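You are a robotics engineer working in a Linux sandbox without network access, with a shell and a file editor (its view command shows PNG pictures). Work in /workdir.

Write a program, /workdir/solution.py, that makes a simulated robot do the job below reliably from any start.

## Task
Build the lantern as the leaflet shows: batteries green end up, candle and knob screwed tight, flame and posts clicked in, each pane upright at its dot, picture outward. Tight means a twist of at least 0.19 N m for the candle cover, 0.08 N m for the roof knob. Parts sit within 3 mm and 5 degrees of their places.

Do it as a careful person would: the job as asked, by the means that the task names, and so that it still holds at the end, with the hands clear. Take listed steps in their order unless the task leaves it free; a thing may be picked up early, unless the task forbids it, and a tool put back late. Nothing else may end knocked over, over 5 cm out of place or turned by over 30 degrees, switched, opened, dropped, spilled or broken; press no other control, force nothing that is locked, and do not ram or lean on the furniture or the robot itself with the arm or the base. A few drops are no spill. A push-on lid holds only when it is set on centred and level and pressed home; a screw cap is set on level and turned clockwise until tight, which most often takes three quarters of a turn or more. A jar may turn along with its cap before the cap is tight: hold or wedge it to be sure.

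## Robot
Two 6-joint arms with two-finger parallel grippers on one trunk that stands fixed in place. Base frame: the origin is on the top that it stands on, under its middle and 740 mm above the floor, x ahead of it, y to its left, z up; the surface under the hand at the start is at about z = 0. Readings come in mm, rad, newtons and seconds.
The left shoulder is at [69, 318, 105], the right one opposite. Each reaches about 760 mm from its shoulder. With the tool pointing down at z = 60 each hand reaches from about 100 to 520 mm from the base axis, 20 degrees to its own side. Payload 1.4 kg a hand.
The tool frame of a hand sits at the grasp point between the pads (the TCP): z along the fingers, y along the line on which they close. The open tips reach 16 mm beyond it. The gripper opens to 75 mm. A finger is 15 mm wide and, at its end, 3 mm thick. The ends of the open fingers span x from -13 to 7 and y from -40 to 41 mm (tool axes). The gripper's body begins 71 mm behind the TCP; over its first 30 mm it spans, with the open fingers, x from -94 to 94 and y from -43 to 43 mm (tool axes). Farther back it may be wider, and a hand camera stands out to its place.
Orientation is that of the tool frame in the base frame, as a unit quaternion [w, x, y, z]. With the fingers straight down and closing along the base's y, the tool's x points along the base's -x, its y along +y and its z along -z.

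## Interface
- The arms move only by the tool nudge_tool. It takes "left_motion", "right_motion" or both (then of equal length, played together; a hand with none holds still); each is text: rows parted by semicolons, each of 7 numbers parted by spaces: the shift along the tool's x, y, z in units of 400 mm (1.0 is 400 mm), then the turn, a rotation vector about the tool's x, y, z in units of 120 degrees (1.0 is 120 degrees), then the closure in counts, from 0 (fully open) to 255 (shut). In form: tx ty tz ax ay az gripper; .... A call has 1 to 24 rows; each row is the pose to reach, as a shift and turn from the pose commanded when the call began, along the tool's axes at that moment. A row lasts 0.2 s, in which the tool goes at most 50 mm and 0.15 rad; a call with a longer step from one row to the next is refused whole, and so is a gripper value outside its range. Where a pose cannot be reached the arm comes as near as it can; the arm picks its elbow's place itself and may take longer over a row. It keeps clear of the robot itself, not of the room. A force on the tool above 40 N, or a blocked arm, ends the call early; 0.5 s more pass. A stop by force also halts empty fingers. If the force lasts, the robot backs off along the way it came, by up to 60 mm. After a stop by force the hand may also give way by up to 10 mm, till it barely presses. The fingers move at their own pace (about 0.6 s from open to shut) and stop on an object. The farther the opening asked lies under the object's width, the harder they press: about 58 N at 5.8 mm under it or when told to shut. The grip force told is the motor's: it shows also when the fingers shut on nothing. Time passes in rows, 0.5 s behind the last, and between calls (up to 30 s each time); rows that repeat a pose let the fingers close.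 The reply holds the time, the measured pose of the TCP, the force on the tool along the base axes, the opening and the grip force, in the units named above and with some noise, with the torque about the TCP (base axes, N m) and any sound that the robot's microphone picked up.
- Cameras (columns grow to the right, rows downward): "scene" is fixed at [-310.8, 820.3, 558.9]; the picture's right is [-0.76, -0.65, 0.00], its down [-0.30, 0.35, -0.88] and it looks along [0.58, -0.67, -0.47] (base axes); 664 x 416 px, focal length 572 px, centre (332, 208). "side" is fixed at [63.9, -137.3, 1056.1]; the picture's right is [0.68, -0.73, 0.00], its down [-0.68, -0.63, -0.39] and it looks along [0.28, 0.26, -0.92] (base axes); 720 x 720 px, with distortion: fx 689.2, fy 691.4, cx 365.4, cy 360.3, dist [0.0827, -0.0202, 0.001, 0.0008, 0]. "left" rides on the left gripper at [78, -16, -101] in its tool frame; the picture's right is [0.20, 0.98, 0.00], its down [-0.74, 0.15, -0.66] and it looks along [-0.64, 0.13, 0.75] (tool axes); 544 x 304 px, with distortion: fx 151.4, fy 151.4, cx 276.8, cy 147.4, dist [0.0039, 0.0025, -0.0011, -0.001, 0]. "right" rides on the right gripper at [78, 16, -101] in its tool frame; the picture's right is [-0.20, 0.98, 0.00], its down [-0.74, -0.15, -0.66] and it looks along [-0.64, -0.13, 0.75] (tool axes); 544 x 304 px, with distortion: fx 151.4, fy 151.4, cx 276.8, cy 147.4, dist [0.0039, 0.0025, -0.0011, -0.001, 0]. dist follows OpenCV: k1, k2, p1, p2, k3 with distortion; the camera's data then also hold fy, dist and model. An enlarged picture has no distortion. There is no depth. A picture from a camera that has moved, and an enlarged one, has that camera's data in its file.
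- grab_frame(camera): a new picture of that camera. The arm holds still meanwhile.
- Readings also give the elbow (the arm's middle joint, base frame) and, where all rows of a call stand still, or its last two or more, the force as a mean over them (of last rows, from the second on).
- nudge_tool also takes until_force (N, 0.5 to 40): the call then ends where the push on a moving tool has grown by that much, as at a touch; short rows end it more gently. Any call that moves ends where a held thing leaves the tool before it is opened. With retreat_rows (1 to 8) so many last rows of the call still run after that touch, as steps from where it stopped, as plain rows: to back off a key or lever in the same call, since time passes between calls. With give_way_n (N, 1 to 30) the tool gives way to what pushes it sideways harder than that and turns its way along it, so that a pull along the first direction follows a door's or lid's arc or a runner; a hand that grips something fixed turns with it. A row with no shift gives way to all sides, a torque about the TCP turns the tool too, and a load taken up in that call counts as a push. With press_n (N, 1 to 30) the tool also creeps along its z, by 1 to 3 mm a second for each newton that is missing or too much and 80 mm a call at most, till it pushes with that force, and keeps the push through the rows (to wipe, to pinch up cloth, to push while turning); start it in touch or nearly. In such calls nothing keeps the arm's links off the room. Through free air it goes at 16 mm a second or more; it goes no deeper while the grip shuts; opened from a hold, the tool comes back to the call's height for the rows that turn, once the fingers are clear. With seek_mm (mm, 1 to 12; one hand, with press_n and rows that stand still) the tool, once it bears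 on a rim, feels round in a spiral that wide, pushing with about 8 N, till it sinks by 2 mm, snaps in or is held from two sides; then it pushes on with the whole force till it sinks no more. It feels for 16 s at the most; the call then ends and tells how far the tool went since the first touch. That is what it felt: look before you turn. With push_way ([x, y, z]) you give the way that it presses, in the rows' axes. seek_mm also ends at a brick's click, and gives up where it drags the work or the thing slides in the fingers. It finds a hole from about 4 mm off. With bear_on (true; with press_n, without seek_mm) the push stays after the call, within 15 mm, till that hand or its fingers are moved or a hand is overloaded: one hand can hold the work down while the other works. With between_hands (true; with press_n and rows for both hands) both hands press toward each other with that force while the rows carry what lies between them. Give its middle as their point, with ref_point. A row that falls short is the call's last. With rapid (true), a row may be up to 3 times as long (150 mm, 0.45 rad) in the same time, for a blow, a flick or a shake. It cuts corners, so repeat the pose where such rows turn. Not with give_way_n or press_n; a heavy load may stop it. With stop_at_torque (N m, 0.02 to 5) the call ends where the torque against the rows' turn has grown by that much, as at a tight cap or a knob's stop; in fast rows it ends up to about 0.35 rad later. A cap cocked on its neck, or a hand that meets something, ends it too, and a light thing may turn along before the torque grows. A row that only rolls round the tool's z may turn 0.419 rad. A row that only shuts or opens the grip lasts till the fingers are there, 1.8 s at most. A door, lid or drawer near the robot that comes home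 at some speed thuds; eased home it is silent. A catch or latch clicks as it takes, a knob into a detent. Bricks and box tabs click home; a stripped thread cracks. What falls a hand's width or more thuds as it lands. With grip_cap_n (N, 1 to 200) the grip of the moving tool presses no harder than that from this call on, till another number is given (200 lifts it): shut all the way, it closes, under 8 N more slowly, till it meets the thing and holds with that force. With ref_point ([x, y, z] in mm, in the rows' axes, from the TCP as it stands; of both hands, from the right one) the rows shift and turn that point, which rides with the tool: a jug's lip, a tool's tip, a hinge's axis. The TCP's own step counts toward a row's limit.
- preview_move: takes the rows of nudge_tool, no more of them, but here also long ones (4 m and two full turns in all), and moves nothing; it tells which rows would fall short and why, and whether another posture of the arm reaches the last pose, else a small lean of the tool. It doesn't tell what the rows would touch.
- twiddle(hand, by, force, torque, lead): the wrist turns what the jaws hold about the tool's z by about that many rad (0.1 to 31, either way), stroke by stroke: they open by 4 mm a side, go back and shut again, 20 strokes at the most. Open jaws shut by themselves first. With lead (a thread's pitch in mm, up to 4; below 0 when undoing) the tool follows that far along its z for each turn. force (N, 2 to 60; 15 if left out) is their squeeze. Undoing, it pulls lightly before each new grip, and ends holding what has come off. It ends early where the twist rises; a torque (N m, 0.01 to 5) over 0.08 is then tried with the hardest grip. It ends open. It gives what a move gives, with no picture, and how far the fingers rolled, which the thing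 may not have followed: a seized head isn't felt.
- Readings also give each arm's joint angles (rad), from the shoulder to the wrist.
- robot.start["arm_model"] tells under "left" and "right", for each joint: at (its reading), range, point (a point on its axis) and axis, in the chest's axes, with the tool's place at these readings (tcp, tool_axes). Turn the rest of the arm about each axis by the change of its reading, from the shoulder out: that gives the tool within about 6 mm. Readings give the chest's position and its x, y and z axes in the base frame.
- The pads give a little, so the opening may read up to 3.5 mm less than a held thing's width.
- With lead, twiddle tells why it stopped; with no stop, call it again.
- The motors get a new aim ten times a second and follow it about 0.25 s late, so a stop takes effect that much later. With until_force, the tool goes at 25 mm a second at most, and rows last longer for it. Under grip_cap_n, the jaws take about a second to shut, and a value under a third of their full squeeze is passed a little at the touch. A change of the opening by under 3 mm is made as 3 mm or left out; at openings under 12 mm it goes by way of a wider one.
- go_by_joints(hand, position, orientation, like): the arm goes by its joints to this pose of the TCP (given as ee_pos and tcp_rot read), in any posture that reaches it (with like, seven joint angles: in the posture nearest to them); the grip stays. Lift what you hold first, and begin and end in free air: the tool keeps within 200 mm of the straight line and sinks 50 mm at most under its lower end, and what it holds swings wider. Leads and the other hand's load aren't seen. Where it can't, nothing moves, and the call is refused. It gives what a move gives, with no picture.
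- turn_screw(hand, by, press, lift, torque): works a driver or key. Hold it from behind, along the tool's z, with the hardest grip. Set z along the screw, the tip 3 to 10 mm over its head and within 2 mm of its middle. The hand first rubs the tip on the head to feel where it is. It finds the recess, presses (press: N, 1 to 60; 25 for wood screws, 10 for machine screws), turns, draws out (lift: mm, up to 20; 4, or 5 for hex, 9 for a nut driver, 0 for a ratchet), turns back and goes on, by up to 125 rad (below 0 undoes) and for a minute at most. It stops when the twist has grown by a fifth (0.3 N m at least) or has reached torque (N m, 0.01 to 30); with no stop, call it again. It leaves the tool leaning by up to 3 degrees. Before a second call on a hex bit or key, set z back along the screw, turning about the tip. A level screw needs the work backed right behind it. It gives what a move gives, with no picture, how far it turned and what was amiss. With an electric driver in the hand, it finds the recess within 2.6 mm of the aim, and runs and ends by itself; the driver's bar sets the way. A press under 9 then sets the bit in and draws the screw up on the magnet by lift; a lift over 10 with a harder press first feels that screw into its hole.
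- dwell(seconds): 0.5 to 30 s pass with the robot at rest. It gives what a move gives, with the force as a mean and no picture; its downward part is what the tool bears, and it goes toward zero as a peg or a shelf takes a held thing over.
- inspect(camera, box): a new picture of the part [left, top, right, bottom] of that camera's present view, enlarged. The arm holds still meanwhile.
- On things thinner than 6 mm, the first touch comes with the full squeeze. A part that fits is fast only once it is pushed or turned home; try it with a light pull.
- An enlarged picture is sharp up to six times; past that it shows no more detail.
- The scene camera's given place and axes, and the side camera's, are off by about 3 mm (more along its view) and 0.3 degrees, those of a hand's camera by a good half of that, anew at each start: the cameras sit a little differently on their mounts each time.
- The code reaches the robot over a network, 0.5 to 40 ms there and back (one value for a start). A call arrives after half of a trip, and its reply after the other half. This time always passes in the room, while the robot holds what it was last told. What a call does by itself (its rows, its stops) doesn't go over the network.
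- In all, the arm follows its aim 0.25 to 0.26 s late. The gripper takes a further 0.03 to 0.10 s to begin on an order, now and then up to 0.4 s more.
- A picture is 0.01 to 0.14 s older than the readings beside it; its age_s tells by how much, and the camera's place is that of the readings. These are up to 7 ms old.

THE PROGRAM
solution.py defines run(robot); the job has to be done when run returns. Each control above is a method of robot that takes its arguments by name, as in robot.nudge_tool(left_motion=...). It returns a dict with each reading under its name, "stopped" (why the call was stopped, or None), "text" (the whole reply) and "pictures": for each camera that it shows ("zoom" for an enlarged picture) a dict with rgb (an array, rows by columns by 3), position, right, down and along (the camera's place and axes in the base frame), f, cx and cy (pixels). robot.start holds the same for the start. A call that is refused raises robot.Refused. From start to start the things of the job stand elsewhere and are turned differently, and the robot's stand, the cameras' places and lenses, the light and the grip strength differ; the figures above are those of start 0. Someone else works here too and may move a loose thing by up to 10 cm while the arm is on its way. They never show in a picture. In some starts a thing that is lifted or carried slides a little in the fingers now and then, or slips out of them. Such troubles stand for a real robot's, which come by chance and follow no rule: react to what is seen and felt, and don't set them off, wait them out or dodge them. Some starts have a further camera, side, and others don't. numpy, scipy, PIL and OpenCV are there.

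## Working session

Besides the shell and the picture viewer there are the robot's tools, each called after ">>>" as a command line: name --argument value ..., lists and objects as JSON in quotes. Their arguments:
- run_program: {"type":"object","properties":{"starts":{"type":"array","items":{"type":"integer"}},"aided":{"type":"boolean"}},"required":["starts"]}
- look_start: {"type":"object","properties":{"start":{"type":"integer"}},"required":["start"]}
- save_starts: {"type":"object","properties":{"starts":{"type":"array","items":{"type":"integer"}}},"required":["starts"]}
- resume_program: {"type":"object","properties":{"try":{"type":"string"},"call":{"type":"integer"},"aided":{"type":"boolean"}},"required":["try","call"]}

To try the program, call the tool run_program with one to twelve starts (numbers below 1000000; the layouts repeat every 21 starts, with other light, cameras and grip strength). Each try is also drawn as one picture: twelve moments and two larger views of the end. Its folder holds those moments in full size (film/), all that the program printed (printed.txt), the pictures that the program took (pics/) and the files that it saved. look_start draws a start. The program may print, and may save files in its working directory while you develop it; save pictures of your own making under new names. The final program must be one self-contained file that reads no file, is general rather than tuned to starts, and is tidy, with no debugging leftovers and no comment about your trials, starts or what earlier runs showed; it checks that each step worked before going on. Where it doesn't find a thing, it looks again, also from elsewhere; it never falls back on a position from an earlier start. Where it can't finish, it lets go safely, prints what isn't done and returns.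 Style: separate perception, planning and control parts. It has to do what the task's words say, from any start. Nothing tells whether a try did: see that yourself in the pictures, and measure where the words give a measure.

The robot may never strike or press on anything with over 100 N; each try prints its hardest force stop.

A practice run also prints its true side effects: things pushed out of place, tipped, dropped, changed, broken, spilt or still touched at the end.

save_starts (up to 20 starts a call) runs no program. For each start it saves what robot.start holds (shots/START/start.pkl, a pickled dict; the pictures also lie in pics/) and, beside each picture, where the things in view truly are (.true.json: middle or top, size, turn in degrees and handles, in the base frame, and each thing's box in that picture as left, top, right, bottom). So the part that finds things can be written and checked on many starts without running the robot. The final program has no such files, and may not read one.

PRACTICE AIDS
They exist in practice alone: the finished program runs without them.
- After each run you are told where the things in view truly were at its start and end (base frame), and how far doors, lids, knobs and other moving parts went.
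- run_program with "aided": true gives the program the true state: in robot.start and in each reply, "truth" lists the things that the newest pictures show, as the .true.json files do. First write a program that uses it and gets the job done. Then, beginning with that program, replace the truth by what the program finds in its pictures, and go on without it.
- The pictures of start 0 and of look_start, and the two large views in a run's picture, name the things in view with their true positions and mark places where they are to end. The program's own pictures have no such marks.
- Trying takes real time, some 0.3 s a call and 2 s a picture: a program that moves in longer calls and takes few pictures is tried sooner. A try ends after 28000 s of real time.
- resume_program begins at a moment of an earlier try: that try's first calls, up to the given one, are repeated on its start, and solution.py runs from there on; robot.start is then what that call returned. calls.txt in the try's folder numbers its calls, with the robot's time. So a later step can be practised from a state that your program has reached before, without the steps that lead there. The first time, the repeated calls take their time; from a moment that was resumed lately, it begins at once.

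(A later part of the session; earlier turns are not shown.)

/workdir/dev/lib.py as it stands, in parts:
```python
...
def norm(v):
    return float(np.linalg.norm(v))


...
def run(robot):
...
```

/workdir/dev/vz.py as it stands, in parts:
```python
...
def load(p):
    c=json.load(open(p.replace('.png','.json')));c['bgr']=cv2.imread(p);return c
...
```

View /workdir/view/m.png

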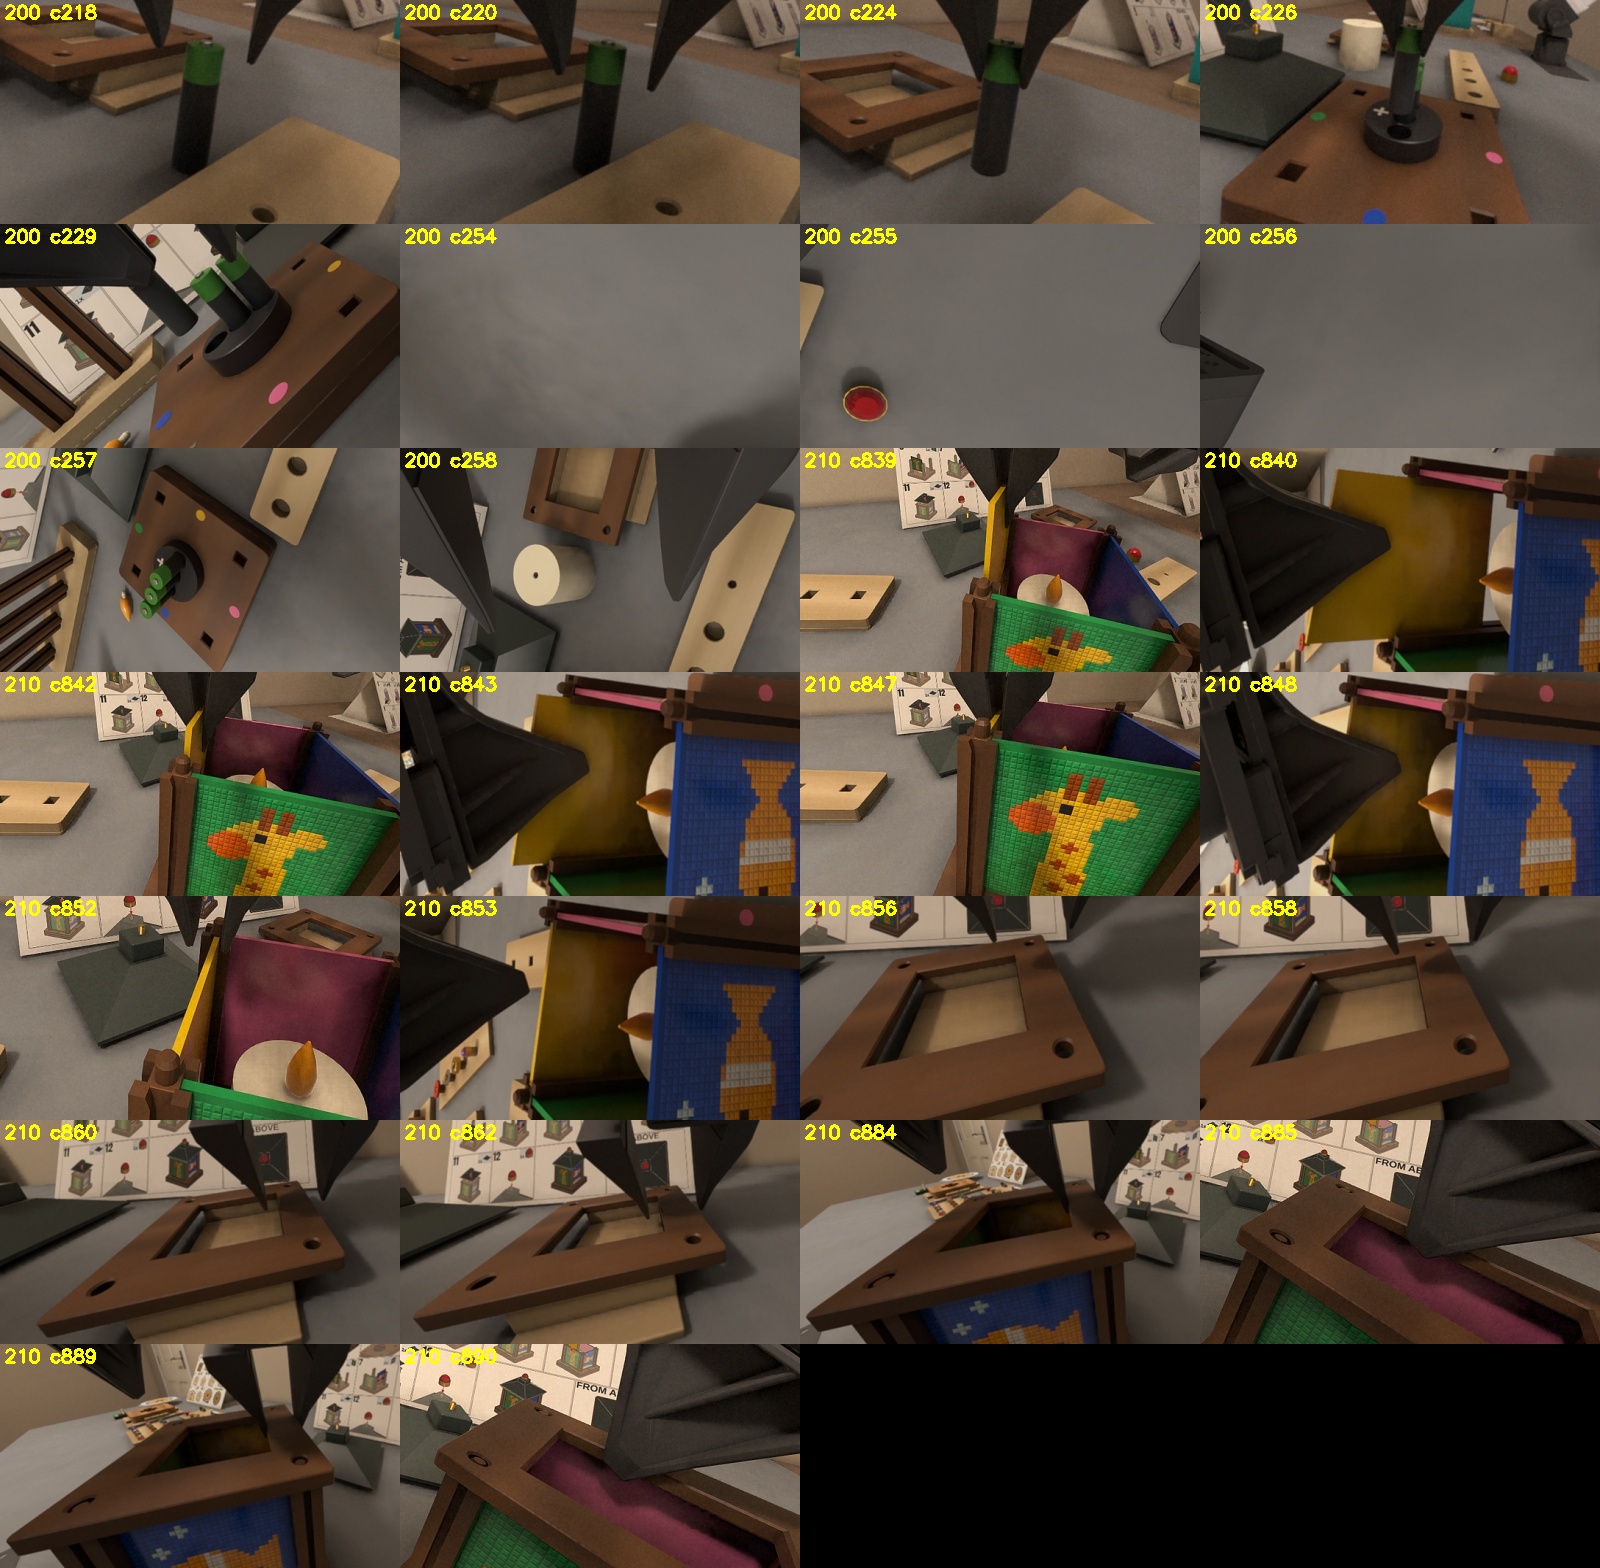

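```bash
cd /workdir && cat > dev/around.py <<'E'
import sys,glob,os,cv2,numpy as np
A=[]
for a in sys.argv[1:]:
    r,lo,hi=a.split(':');z=[f for _,f in sorted((int(os.path.basename(f).split('_')[0]),f) for f in glob.glob(f'/workdir/runs/{r}/pics/*_zoom.png'))]
    c=[int(l.split()[0]) for l in open(f'/workdir/runs/{r}/calls.txt') if 'inspect' in l];print(r,len(z),len(c))
    for n,f in zip(c,z):
        if int(lo)<=n<=int(hi):
            i=cv2.resize(cv2.imread(f)[::-1,::-1].copy(),(400,224),interpolation=cv2.INTER_AREA);cv2.putText(i,f'{r[-3:]} c{n}',(4,18),0,0.6,(0,255,255),2);A.append(i)
A+=[A[0]*0]*(-len(A)%4);cv2.imwrite('/workdir/view/m.png',np.vstack([np.hstack(A[k:k+4]) for k in range(0,len(A),4)]));print(len(A))
E
python dev/around.py 047_start200:223:230 047_start200:251:253 047_start210:848:862 047_start210:883:893 047_start202:414:428 047_start207:415:428
```

```text
047_start200 590 590
047_start200 590 590
047_start210 636 636
047_start210 636 636
047_start202 684 684
047_start207 602 602
28
```

View /workdir/view/m.png

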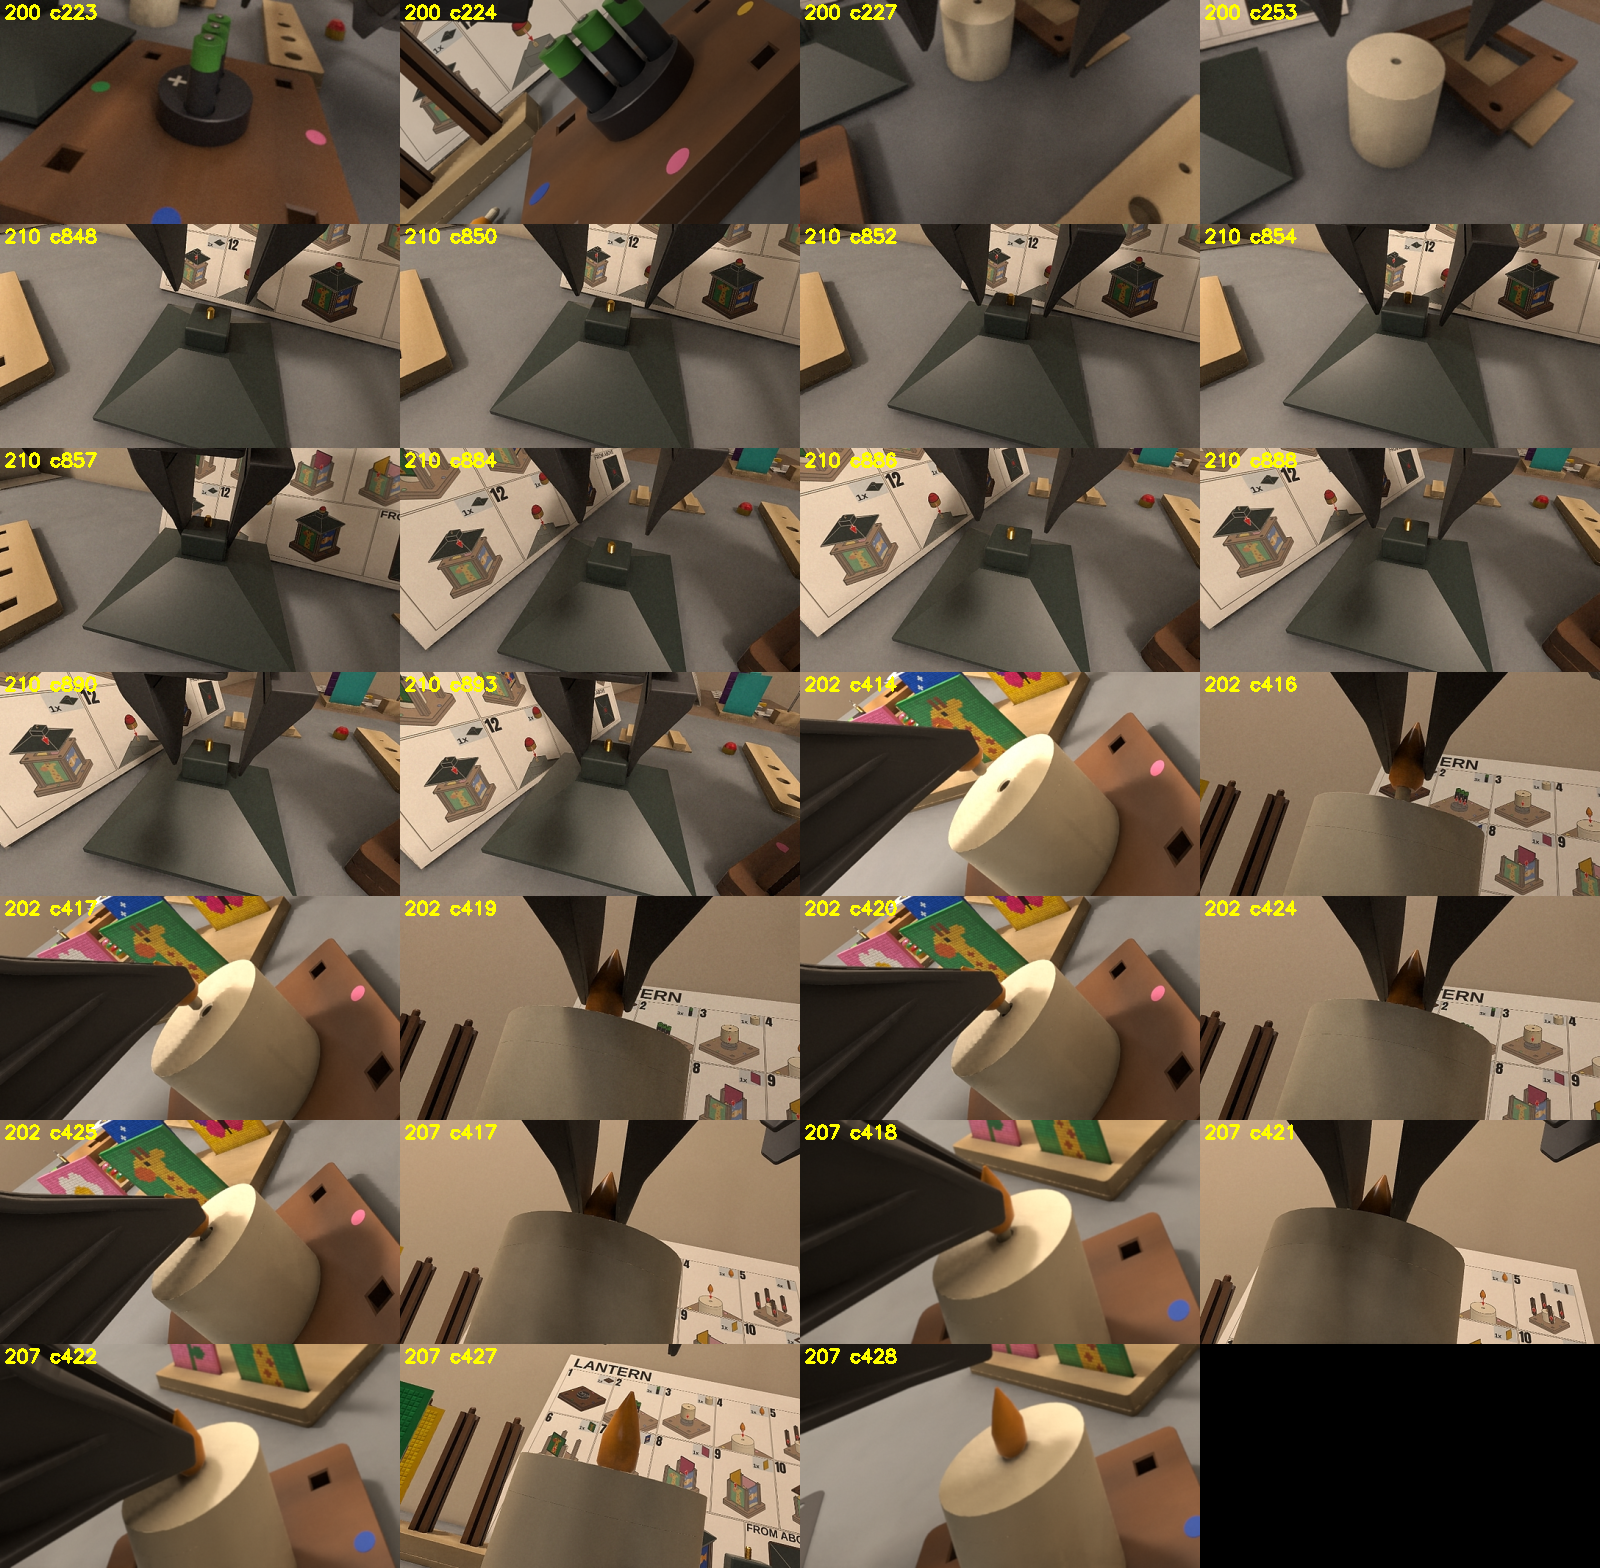

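```bash
cd /workdir && python - <<'E'
import glob,re,subprocess
args=[]
for r in sorted(glob.glob('runs/047_*')):
    L=[l.split() for l in open(r+'/calls.txt') if l[0].isdigit()];s=''.join(l[3][0] for l in L);t=[float(l[1]) for l in L]
    rel=[m.start() for m in re.finditer('(?=niinnniin)',s) if t[m.start()+8]-t[m.start()+7]>1.7]
    print(r[-3:],len(rel),'third battery',rel[2]+1,'cover',rel[3]+1,'knob',rel[-1]+1,len(L))
    args.append(f'{r[5:]}:{rel[2]+8}:{rel[2]+8}');args.append(f'{r[5:]}:{rel[3]+8}:{rel[3]+8}')
subprocess.run(['python','dev/around.py']+args,stdout=subprocess.DEVNULL)
E
```

```text
200 20 third battery 217 cover 302 knob 1110 1119
201 20 third battery 223 cover 337 knob 1144 1153
202 21 third battery 342 cover 388 knob 997 1335
203 19 third battery 235 cover 309 knob 1219 1307
204 18 third battery 352 cover 427 knob 1236 1245
205 22 third battery 238 cover 318 knob 1179 1188
206 19 third battery 217 cover 276 knob 1081 1090
207 15 third battery 359 cover 454 knob 1106 1178
208 21 third battery 260 cover 273 knob 1187 1196
210 20 third battery 247 cover 342 knob 1142 1197
211 18 third battery 220 cover 289 knob 1297 1307
212 19 third battery 270 cover 375 knob 1130 1221
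```

View /workdir/view/m.png

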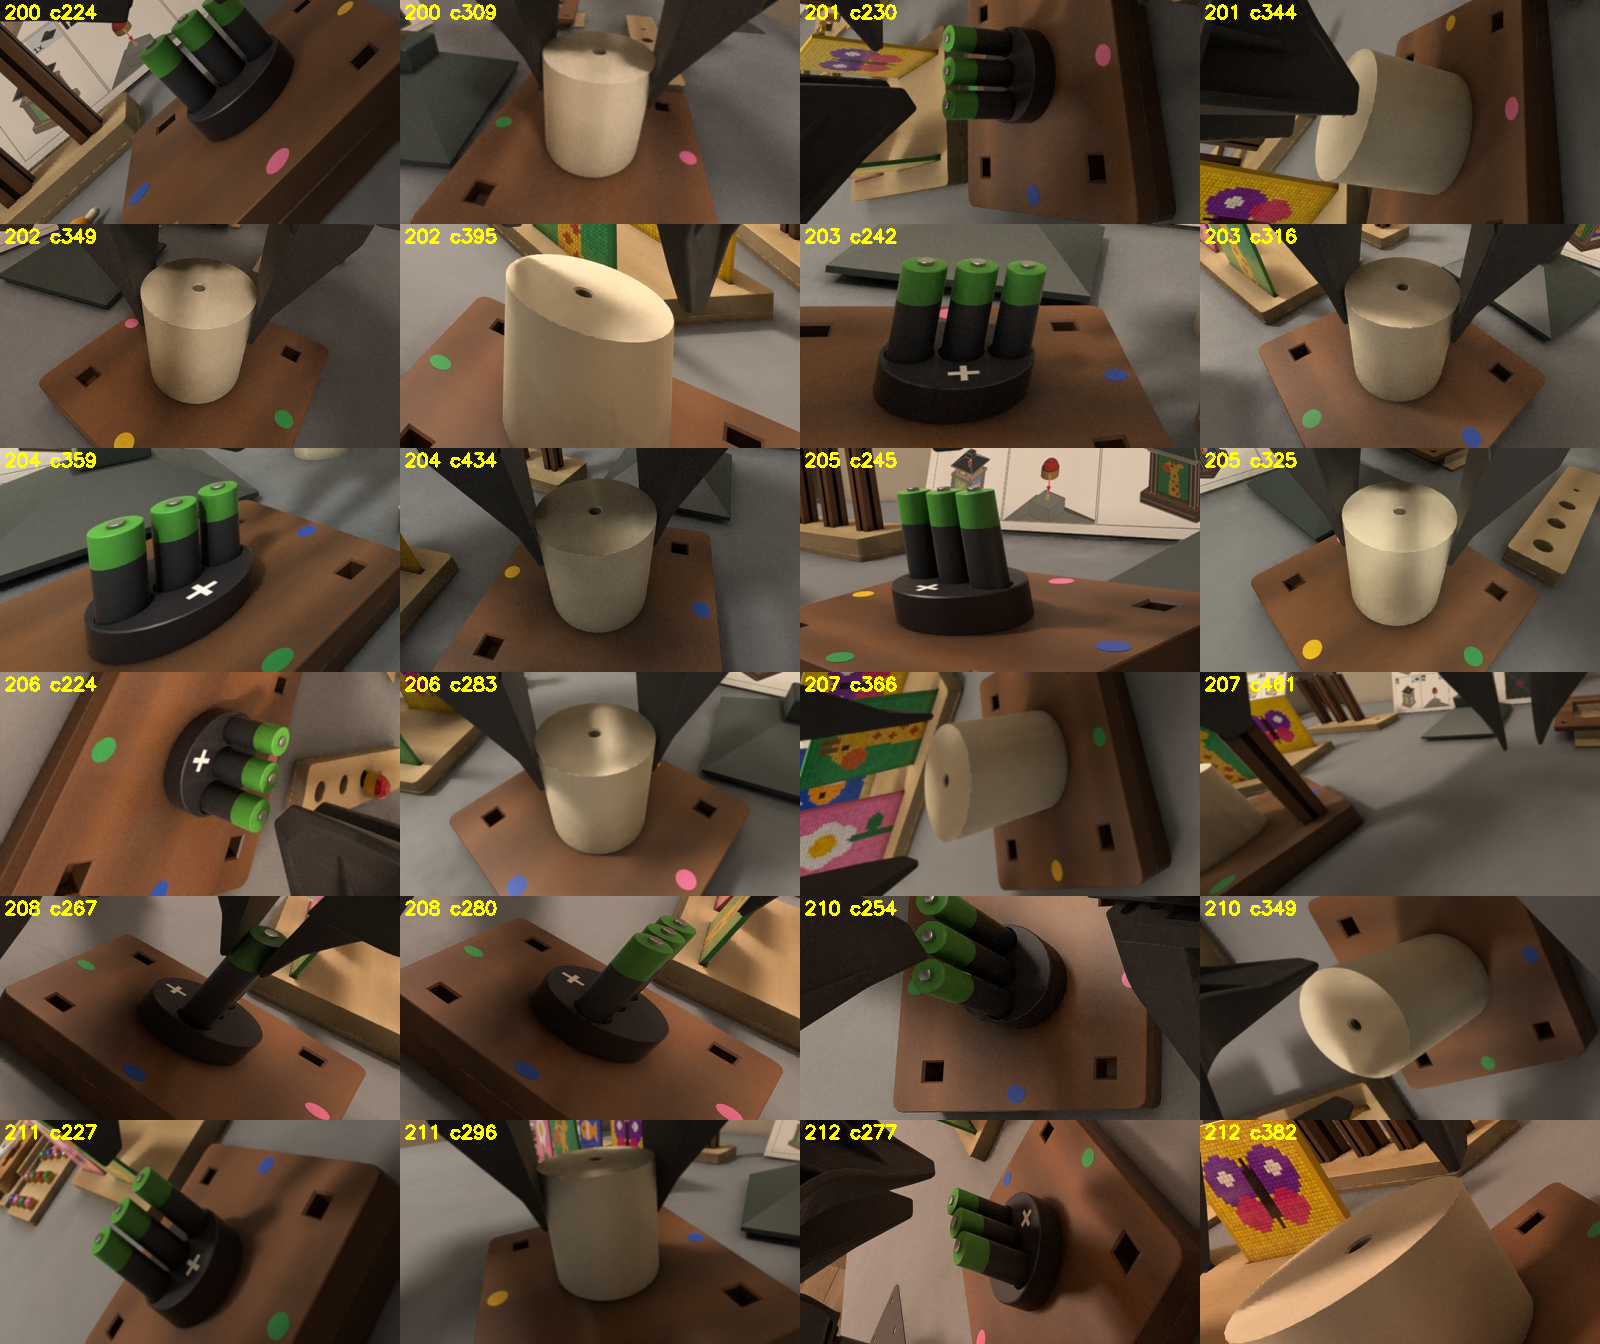

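```bash
cd /workdir && python - <<'E'
import subprocess
def calls(r): return [int(l.split()[0]) for l in open(f'runs/047_start{r}/calls.txt') if 'inspect' in l]
a=[]
for r,lo,hi,n in((202,255,300,4),(207,225,285,4),(204,125,350,20)):
    c=[k for k in calls(r) if lo<=k<=hi];c=[c[int(i*(len(c)-1)/(n-1))] for i in range(n)]
    a+=[f'047_start{r}:{k}:{k}' for k in c]
subprocess.run(['python','dev/around.py']+a,stdout=subprocess.DEVNULL)
E
```

```text
(no output)
```

View /workdir/view/m.png

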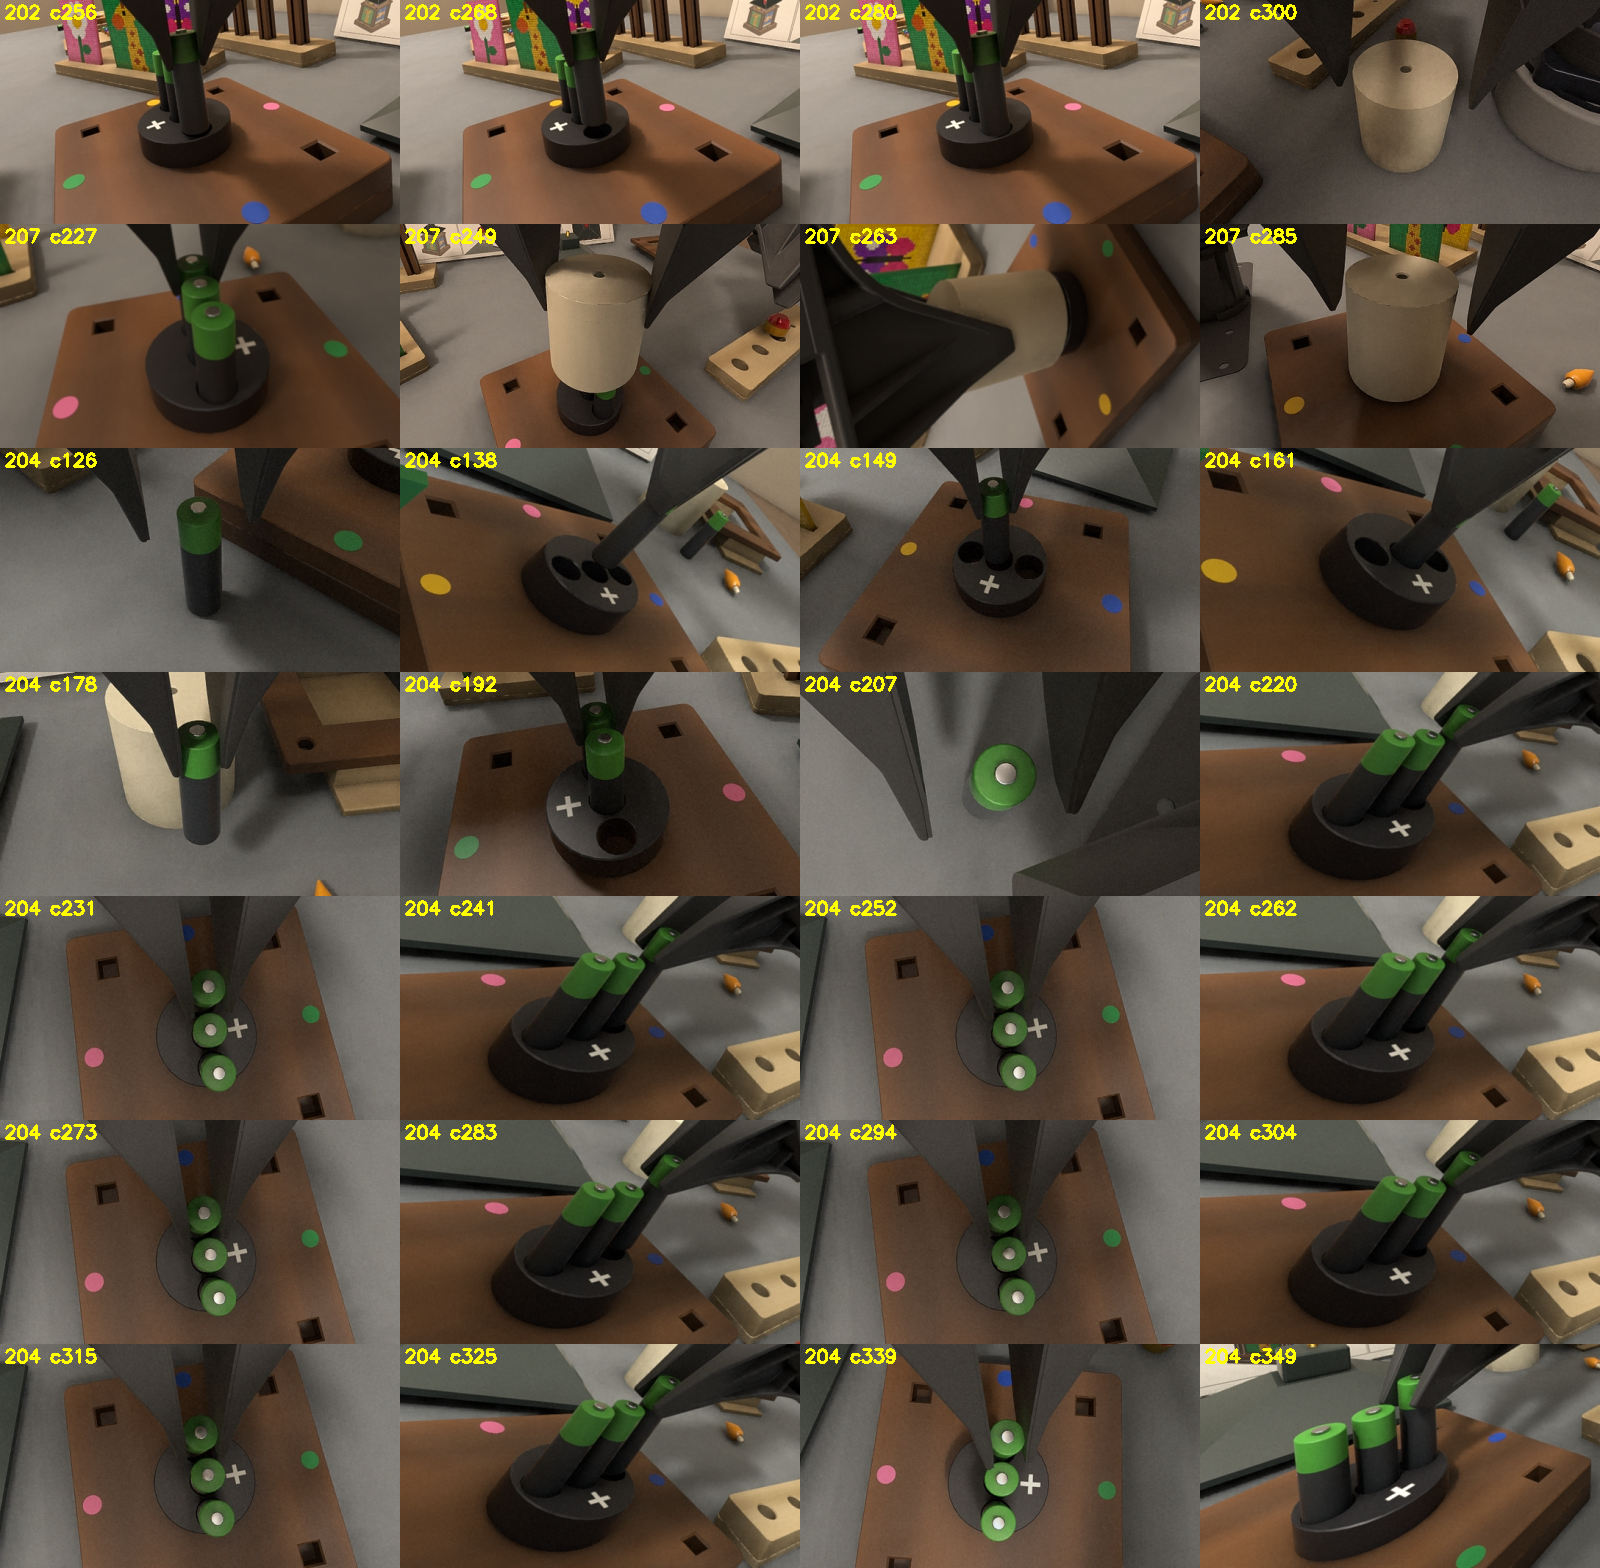

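```bash
cd /workdir && cp solution.py dev/final_047.py && cat > solution.py <<'E'
def run(robot):
    s = robot.start
    for h in ("left", "right"):
        print(h, "width", s[h + "_width"], "force", s[h + "_force"], "torque", s[h + "_ft_torque"])
E
python - <<'E'
import glob,re,os,json,numpy as np
for r in sorted(glob.glob('/workdir/runs/047_*')):
    L=[l.split() for l in open(r+'/calls.txt') if l[0].isdigit()];s=''.join(l[3][0] for l in L);t=[float(l[1]) for l in L]
    z=[f for _,f in sorted((int(os.path.basename(f).split('_')[0]),f) for f in glob.glob(r+'/pics/*_zoom.json'))]
    pos=dict(zip([k for k,c in enumerate(s) if c=='i'],[np.array(json.load(open(f))['position']) for f in z]))
    # a screw's release: watcher first before it, watcher last after it
    rel=[m.start()+1 for m in re.finditer('(?=niinnnii)',s) if np.linalg.norm(pos[m.start()+1]-pos[m.start()+7])<2]
    print(r[-3:],rel)
E
```

```text
200 [351, 1110]
201 [337, 1144]
202 [388, 1325]
203 [341, 1297]
204 [473, 1236]
205 [364, 1179]
206 [319, 1081]
207 [359, 1168]
208 [427, 1187]
210 [342, 1187]
211 [341, 1297]
212 [375, 1211]
```

>>> resume_program --try "047_start200" --call 351

```text
start 200: the program ran to its end; ended at 279 s after 0 calls; force stops 0; side effects: lantern candle is still touched; picture: runs/048_start200/film.png
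truly, at the start (base frame, mm): lantern base middle [327.0, 105.0, 19.0], turned 88.0 degrees; battery middle [222.0, 204.0, 25.0], turned 179.0 degrees; battery middle [196.0, -79.0, 25.0], turned -158.0 degrees; battery middle [305.0, -149.0, 25.0], turned -101.0 degrees; giraffe pane middle [269.0, 354.0, 60.0], turned -71.0 degrees; fish pane middle [311.0, 495.0, 60.0], turned -71.0 degrees; flower pane middle [235.0, 469.0, 60.0], turned -71.0 degrees; butterfly pane middle [349.0, 381.0, 60.0], turned -71.0 degrees; top frame middle [430.0, -183.0, 22.0], turned -88.0 degrees; lantern roof middle [479.0, 55.0, 35.0], turned -90.0 degrees; candle cover middle [351.0, -50.0, 31.0], turned -98.0 degrees; flame tip middle [385.0, 223.0, 6.0], turned -53.0 degrees; lantern post middle [473.0, 371.0, 71.0], turned -86.0 degrees; lantern post middle [476.0, 320.0, 71.0], turned -86.0 degrees; lantern post middle [479.0, 268.0, 71.0], turned -86.0 degrees; lantern post middle [483.0, 216.0, 71.0], turned -86.0 degrees
truly, at the end (base frame, mm): lantern base middle [328.0, 107.0, 19.0], turned 72.0 degrees; battery middle [323.0, 91.0, 49.0], turned 116.0 degrees; battery middle [328.0, 106.0, 49.0], turned -132.0 degrees; battery middle [334.0, 122.0, 49.0], turned -150.0 degrees; giraffe pane middle [269.0, 354.0, 60.0], turned -71.0 degrees; fish pane middle [311.0, 495.0, 60.0], turned -71.0 degrees; flower pane middle [235.0, 469.0, 60.0], turned -71.0 degrees; butterfly pane middle [349.0, 381.0, 60.0], turned -71.0 degrees; top frame middle [430.0, -183.0, 22.0], turned -88.0 degrees; lantern roof middle [479.0, 55.0, 35.0], turned -90.0 degrees; candle cover middle [328.0, 107.0, 55.0], turned 79.0 degrees; flame tip middle [385.0, 223.0, 6.0], turned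 -53.0 degrees; lantern post middle [473.0, 371.0, 71.0], turned -86.0 degrees; lantern post middle [476.0, 320.0, 71.0], turned -86.0 degrees; lantern post middle [479.0, 268.0, 71.0], turned -86.0 degrees; lantern post middle [483.0, 216.0, 71.0], turned -86.0 degrees
left width 56.4 force [-1.4, 0.1, 13.6] torque [0.03, 0.06, 0.59]
right width 75.0 force [-0.1, -0.5, 0.2] torque [0.02, 0.0, -0.03]
```

>>> resume_program --try "047_start200" --call 1110

```text
start 200: the program ran to its end; ended at 1033 s after 0 calls; force stops 0; side effects: lantern knob is still touched; picture: runs/049_start200/film.png
truly, at the start (base frame, mm): lantern base middle [327.0, 105.0, 19.0], turned 88.0 degrees; battery middle [222.0, 204.0, 25.0], turned 179.0 degrees; battery middle [196.0, -79.0, 25.0], turned -158.0 degrees; battery middle [305.0, -149.0, 25.0], turned -101.0 degrees; giraffe pane middle [269.0, 354.0, 60.0], turned -71.0 degrees; fish pane middle [311.0, 495.0, 60.0], turned -71.0 degrees; flower pane middle [235.0, 469.0, 60.0], turned -71.0 degrees; butterfly pane middle [349.0, 381.0, 60.0], turned -71.0 degrees; top frame middle [430.0, -183.0, 22.0], turned -88.0 degrees; lantern roof middle [479.0, 55.0, 35.0], turned -90.0 degrees; candle cover middle [351.0, -50.0, 31.0], turned -98.0 degrees; flame tip middle [385.0, 223.0, 6.0], turned -53.0 degrees; lantern post middle [473.0, 371.0, 71.0], turned -86.0 degrees; lantern post middle [476.0, 320.0, 71.0], turned -86.0 degrees; lantern post middle [479.0, 268.0, 71.0], turned -86.0 degrees; lantern post middle [483.0, 216.0, 71.0], turned -86.0 degrees
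truly, at the end (base frame, mm): lantern base middle [288.0, 143.0, 19.0], turned 19.0 degrees; giraffe pane middle [304.0, 97.0, 79.0], turned 19.0 degrees; fish pane middle [334.0, 158.0, 79.0], turned 109.0 degrees; flower pane middle [272.0, 188.0, 79.0], turned -161.0 degrees; butterfly pane middle [243.0, 126.0, 79.0], turned -70.0 degrees; top frame middle [288.0, 143.0, 138.0], turned -71.0 degrees; lantern roof middle [288.0, 143.0, 170.0], turned -162.0 degrees; candle cover middle [288.0, 143.0, 55.0], turned 27.0 degrees; flame tip middle [288.0, 143.0, 96.0], turned 153.0 degrees; lantern post middle [318.0, 204.0, 77.0], turned -162.0 degrees; lantern post middle [349.0, 113.0, 77.0], turned -161.0 degrees; lantern post middle [227.0, 172.0, 77.0], turned -161.0 degrees; lantern post middle [258.0, 81.0, 77.0], turned -161.0 degrees; roof knob middle [288.0, 143.0, 208.0], turned -114.0 degrees; cell block middle [262.0, -85.0, 9.0], turned -90.0 degrees; post rack middle [477.0, 294.0, 9.0], turned -86.0 degrees
left width 22.5 force [-0.7, -0.3, 5.9] torque [-0.02, -0.05, 0.43]
right width 35.1 force [0.2, -0.2, 0.7] torque [0.0, 0.02, -0.03]
```

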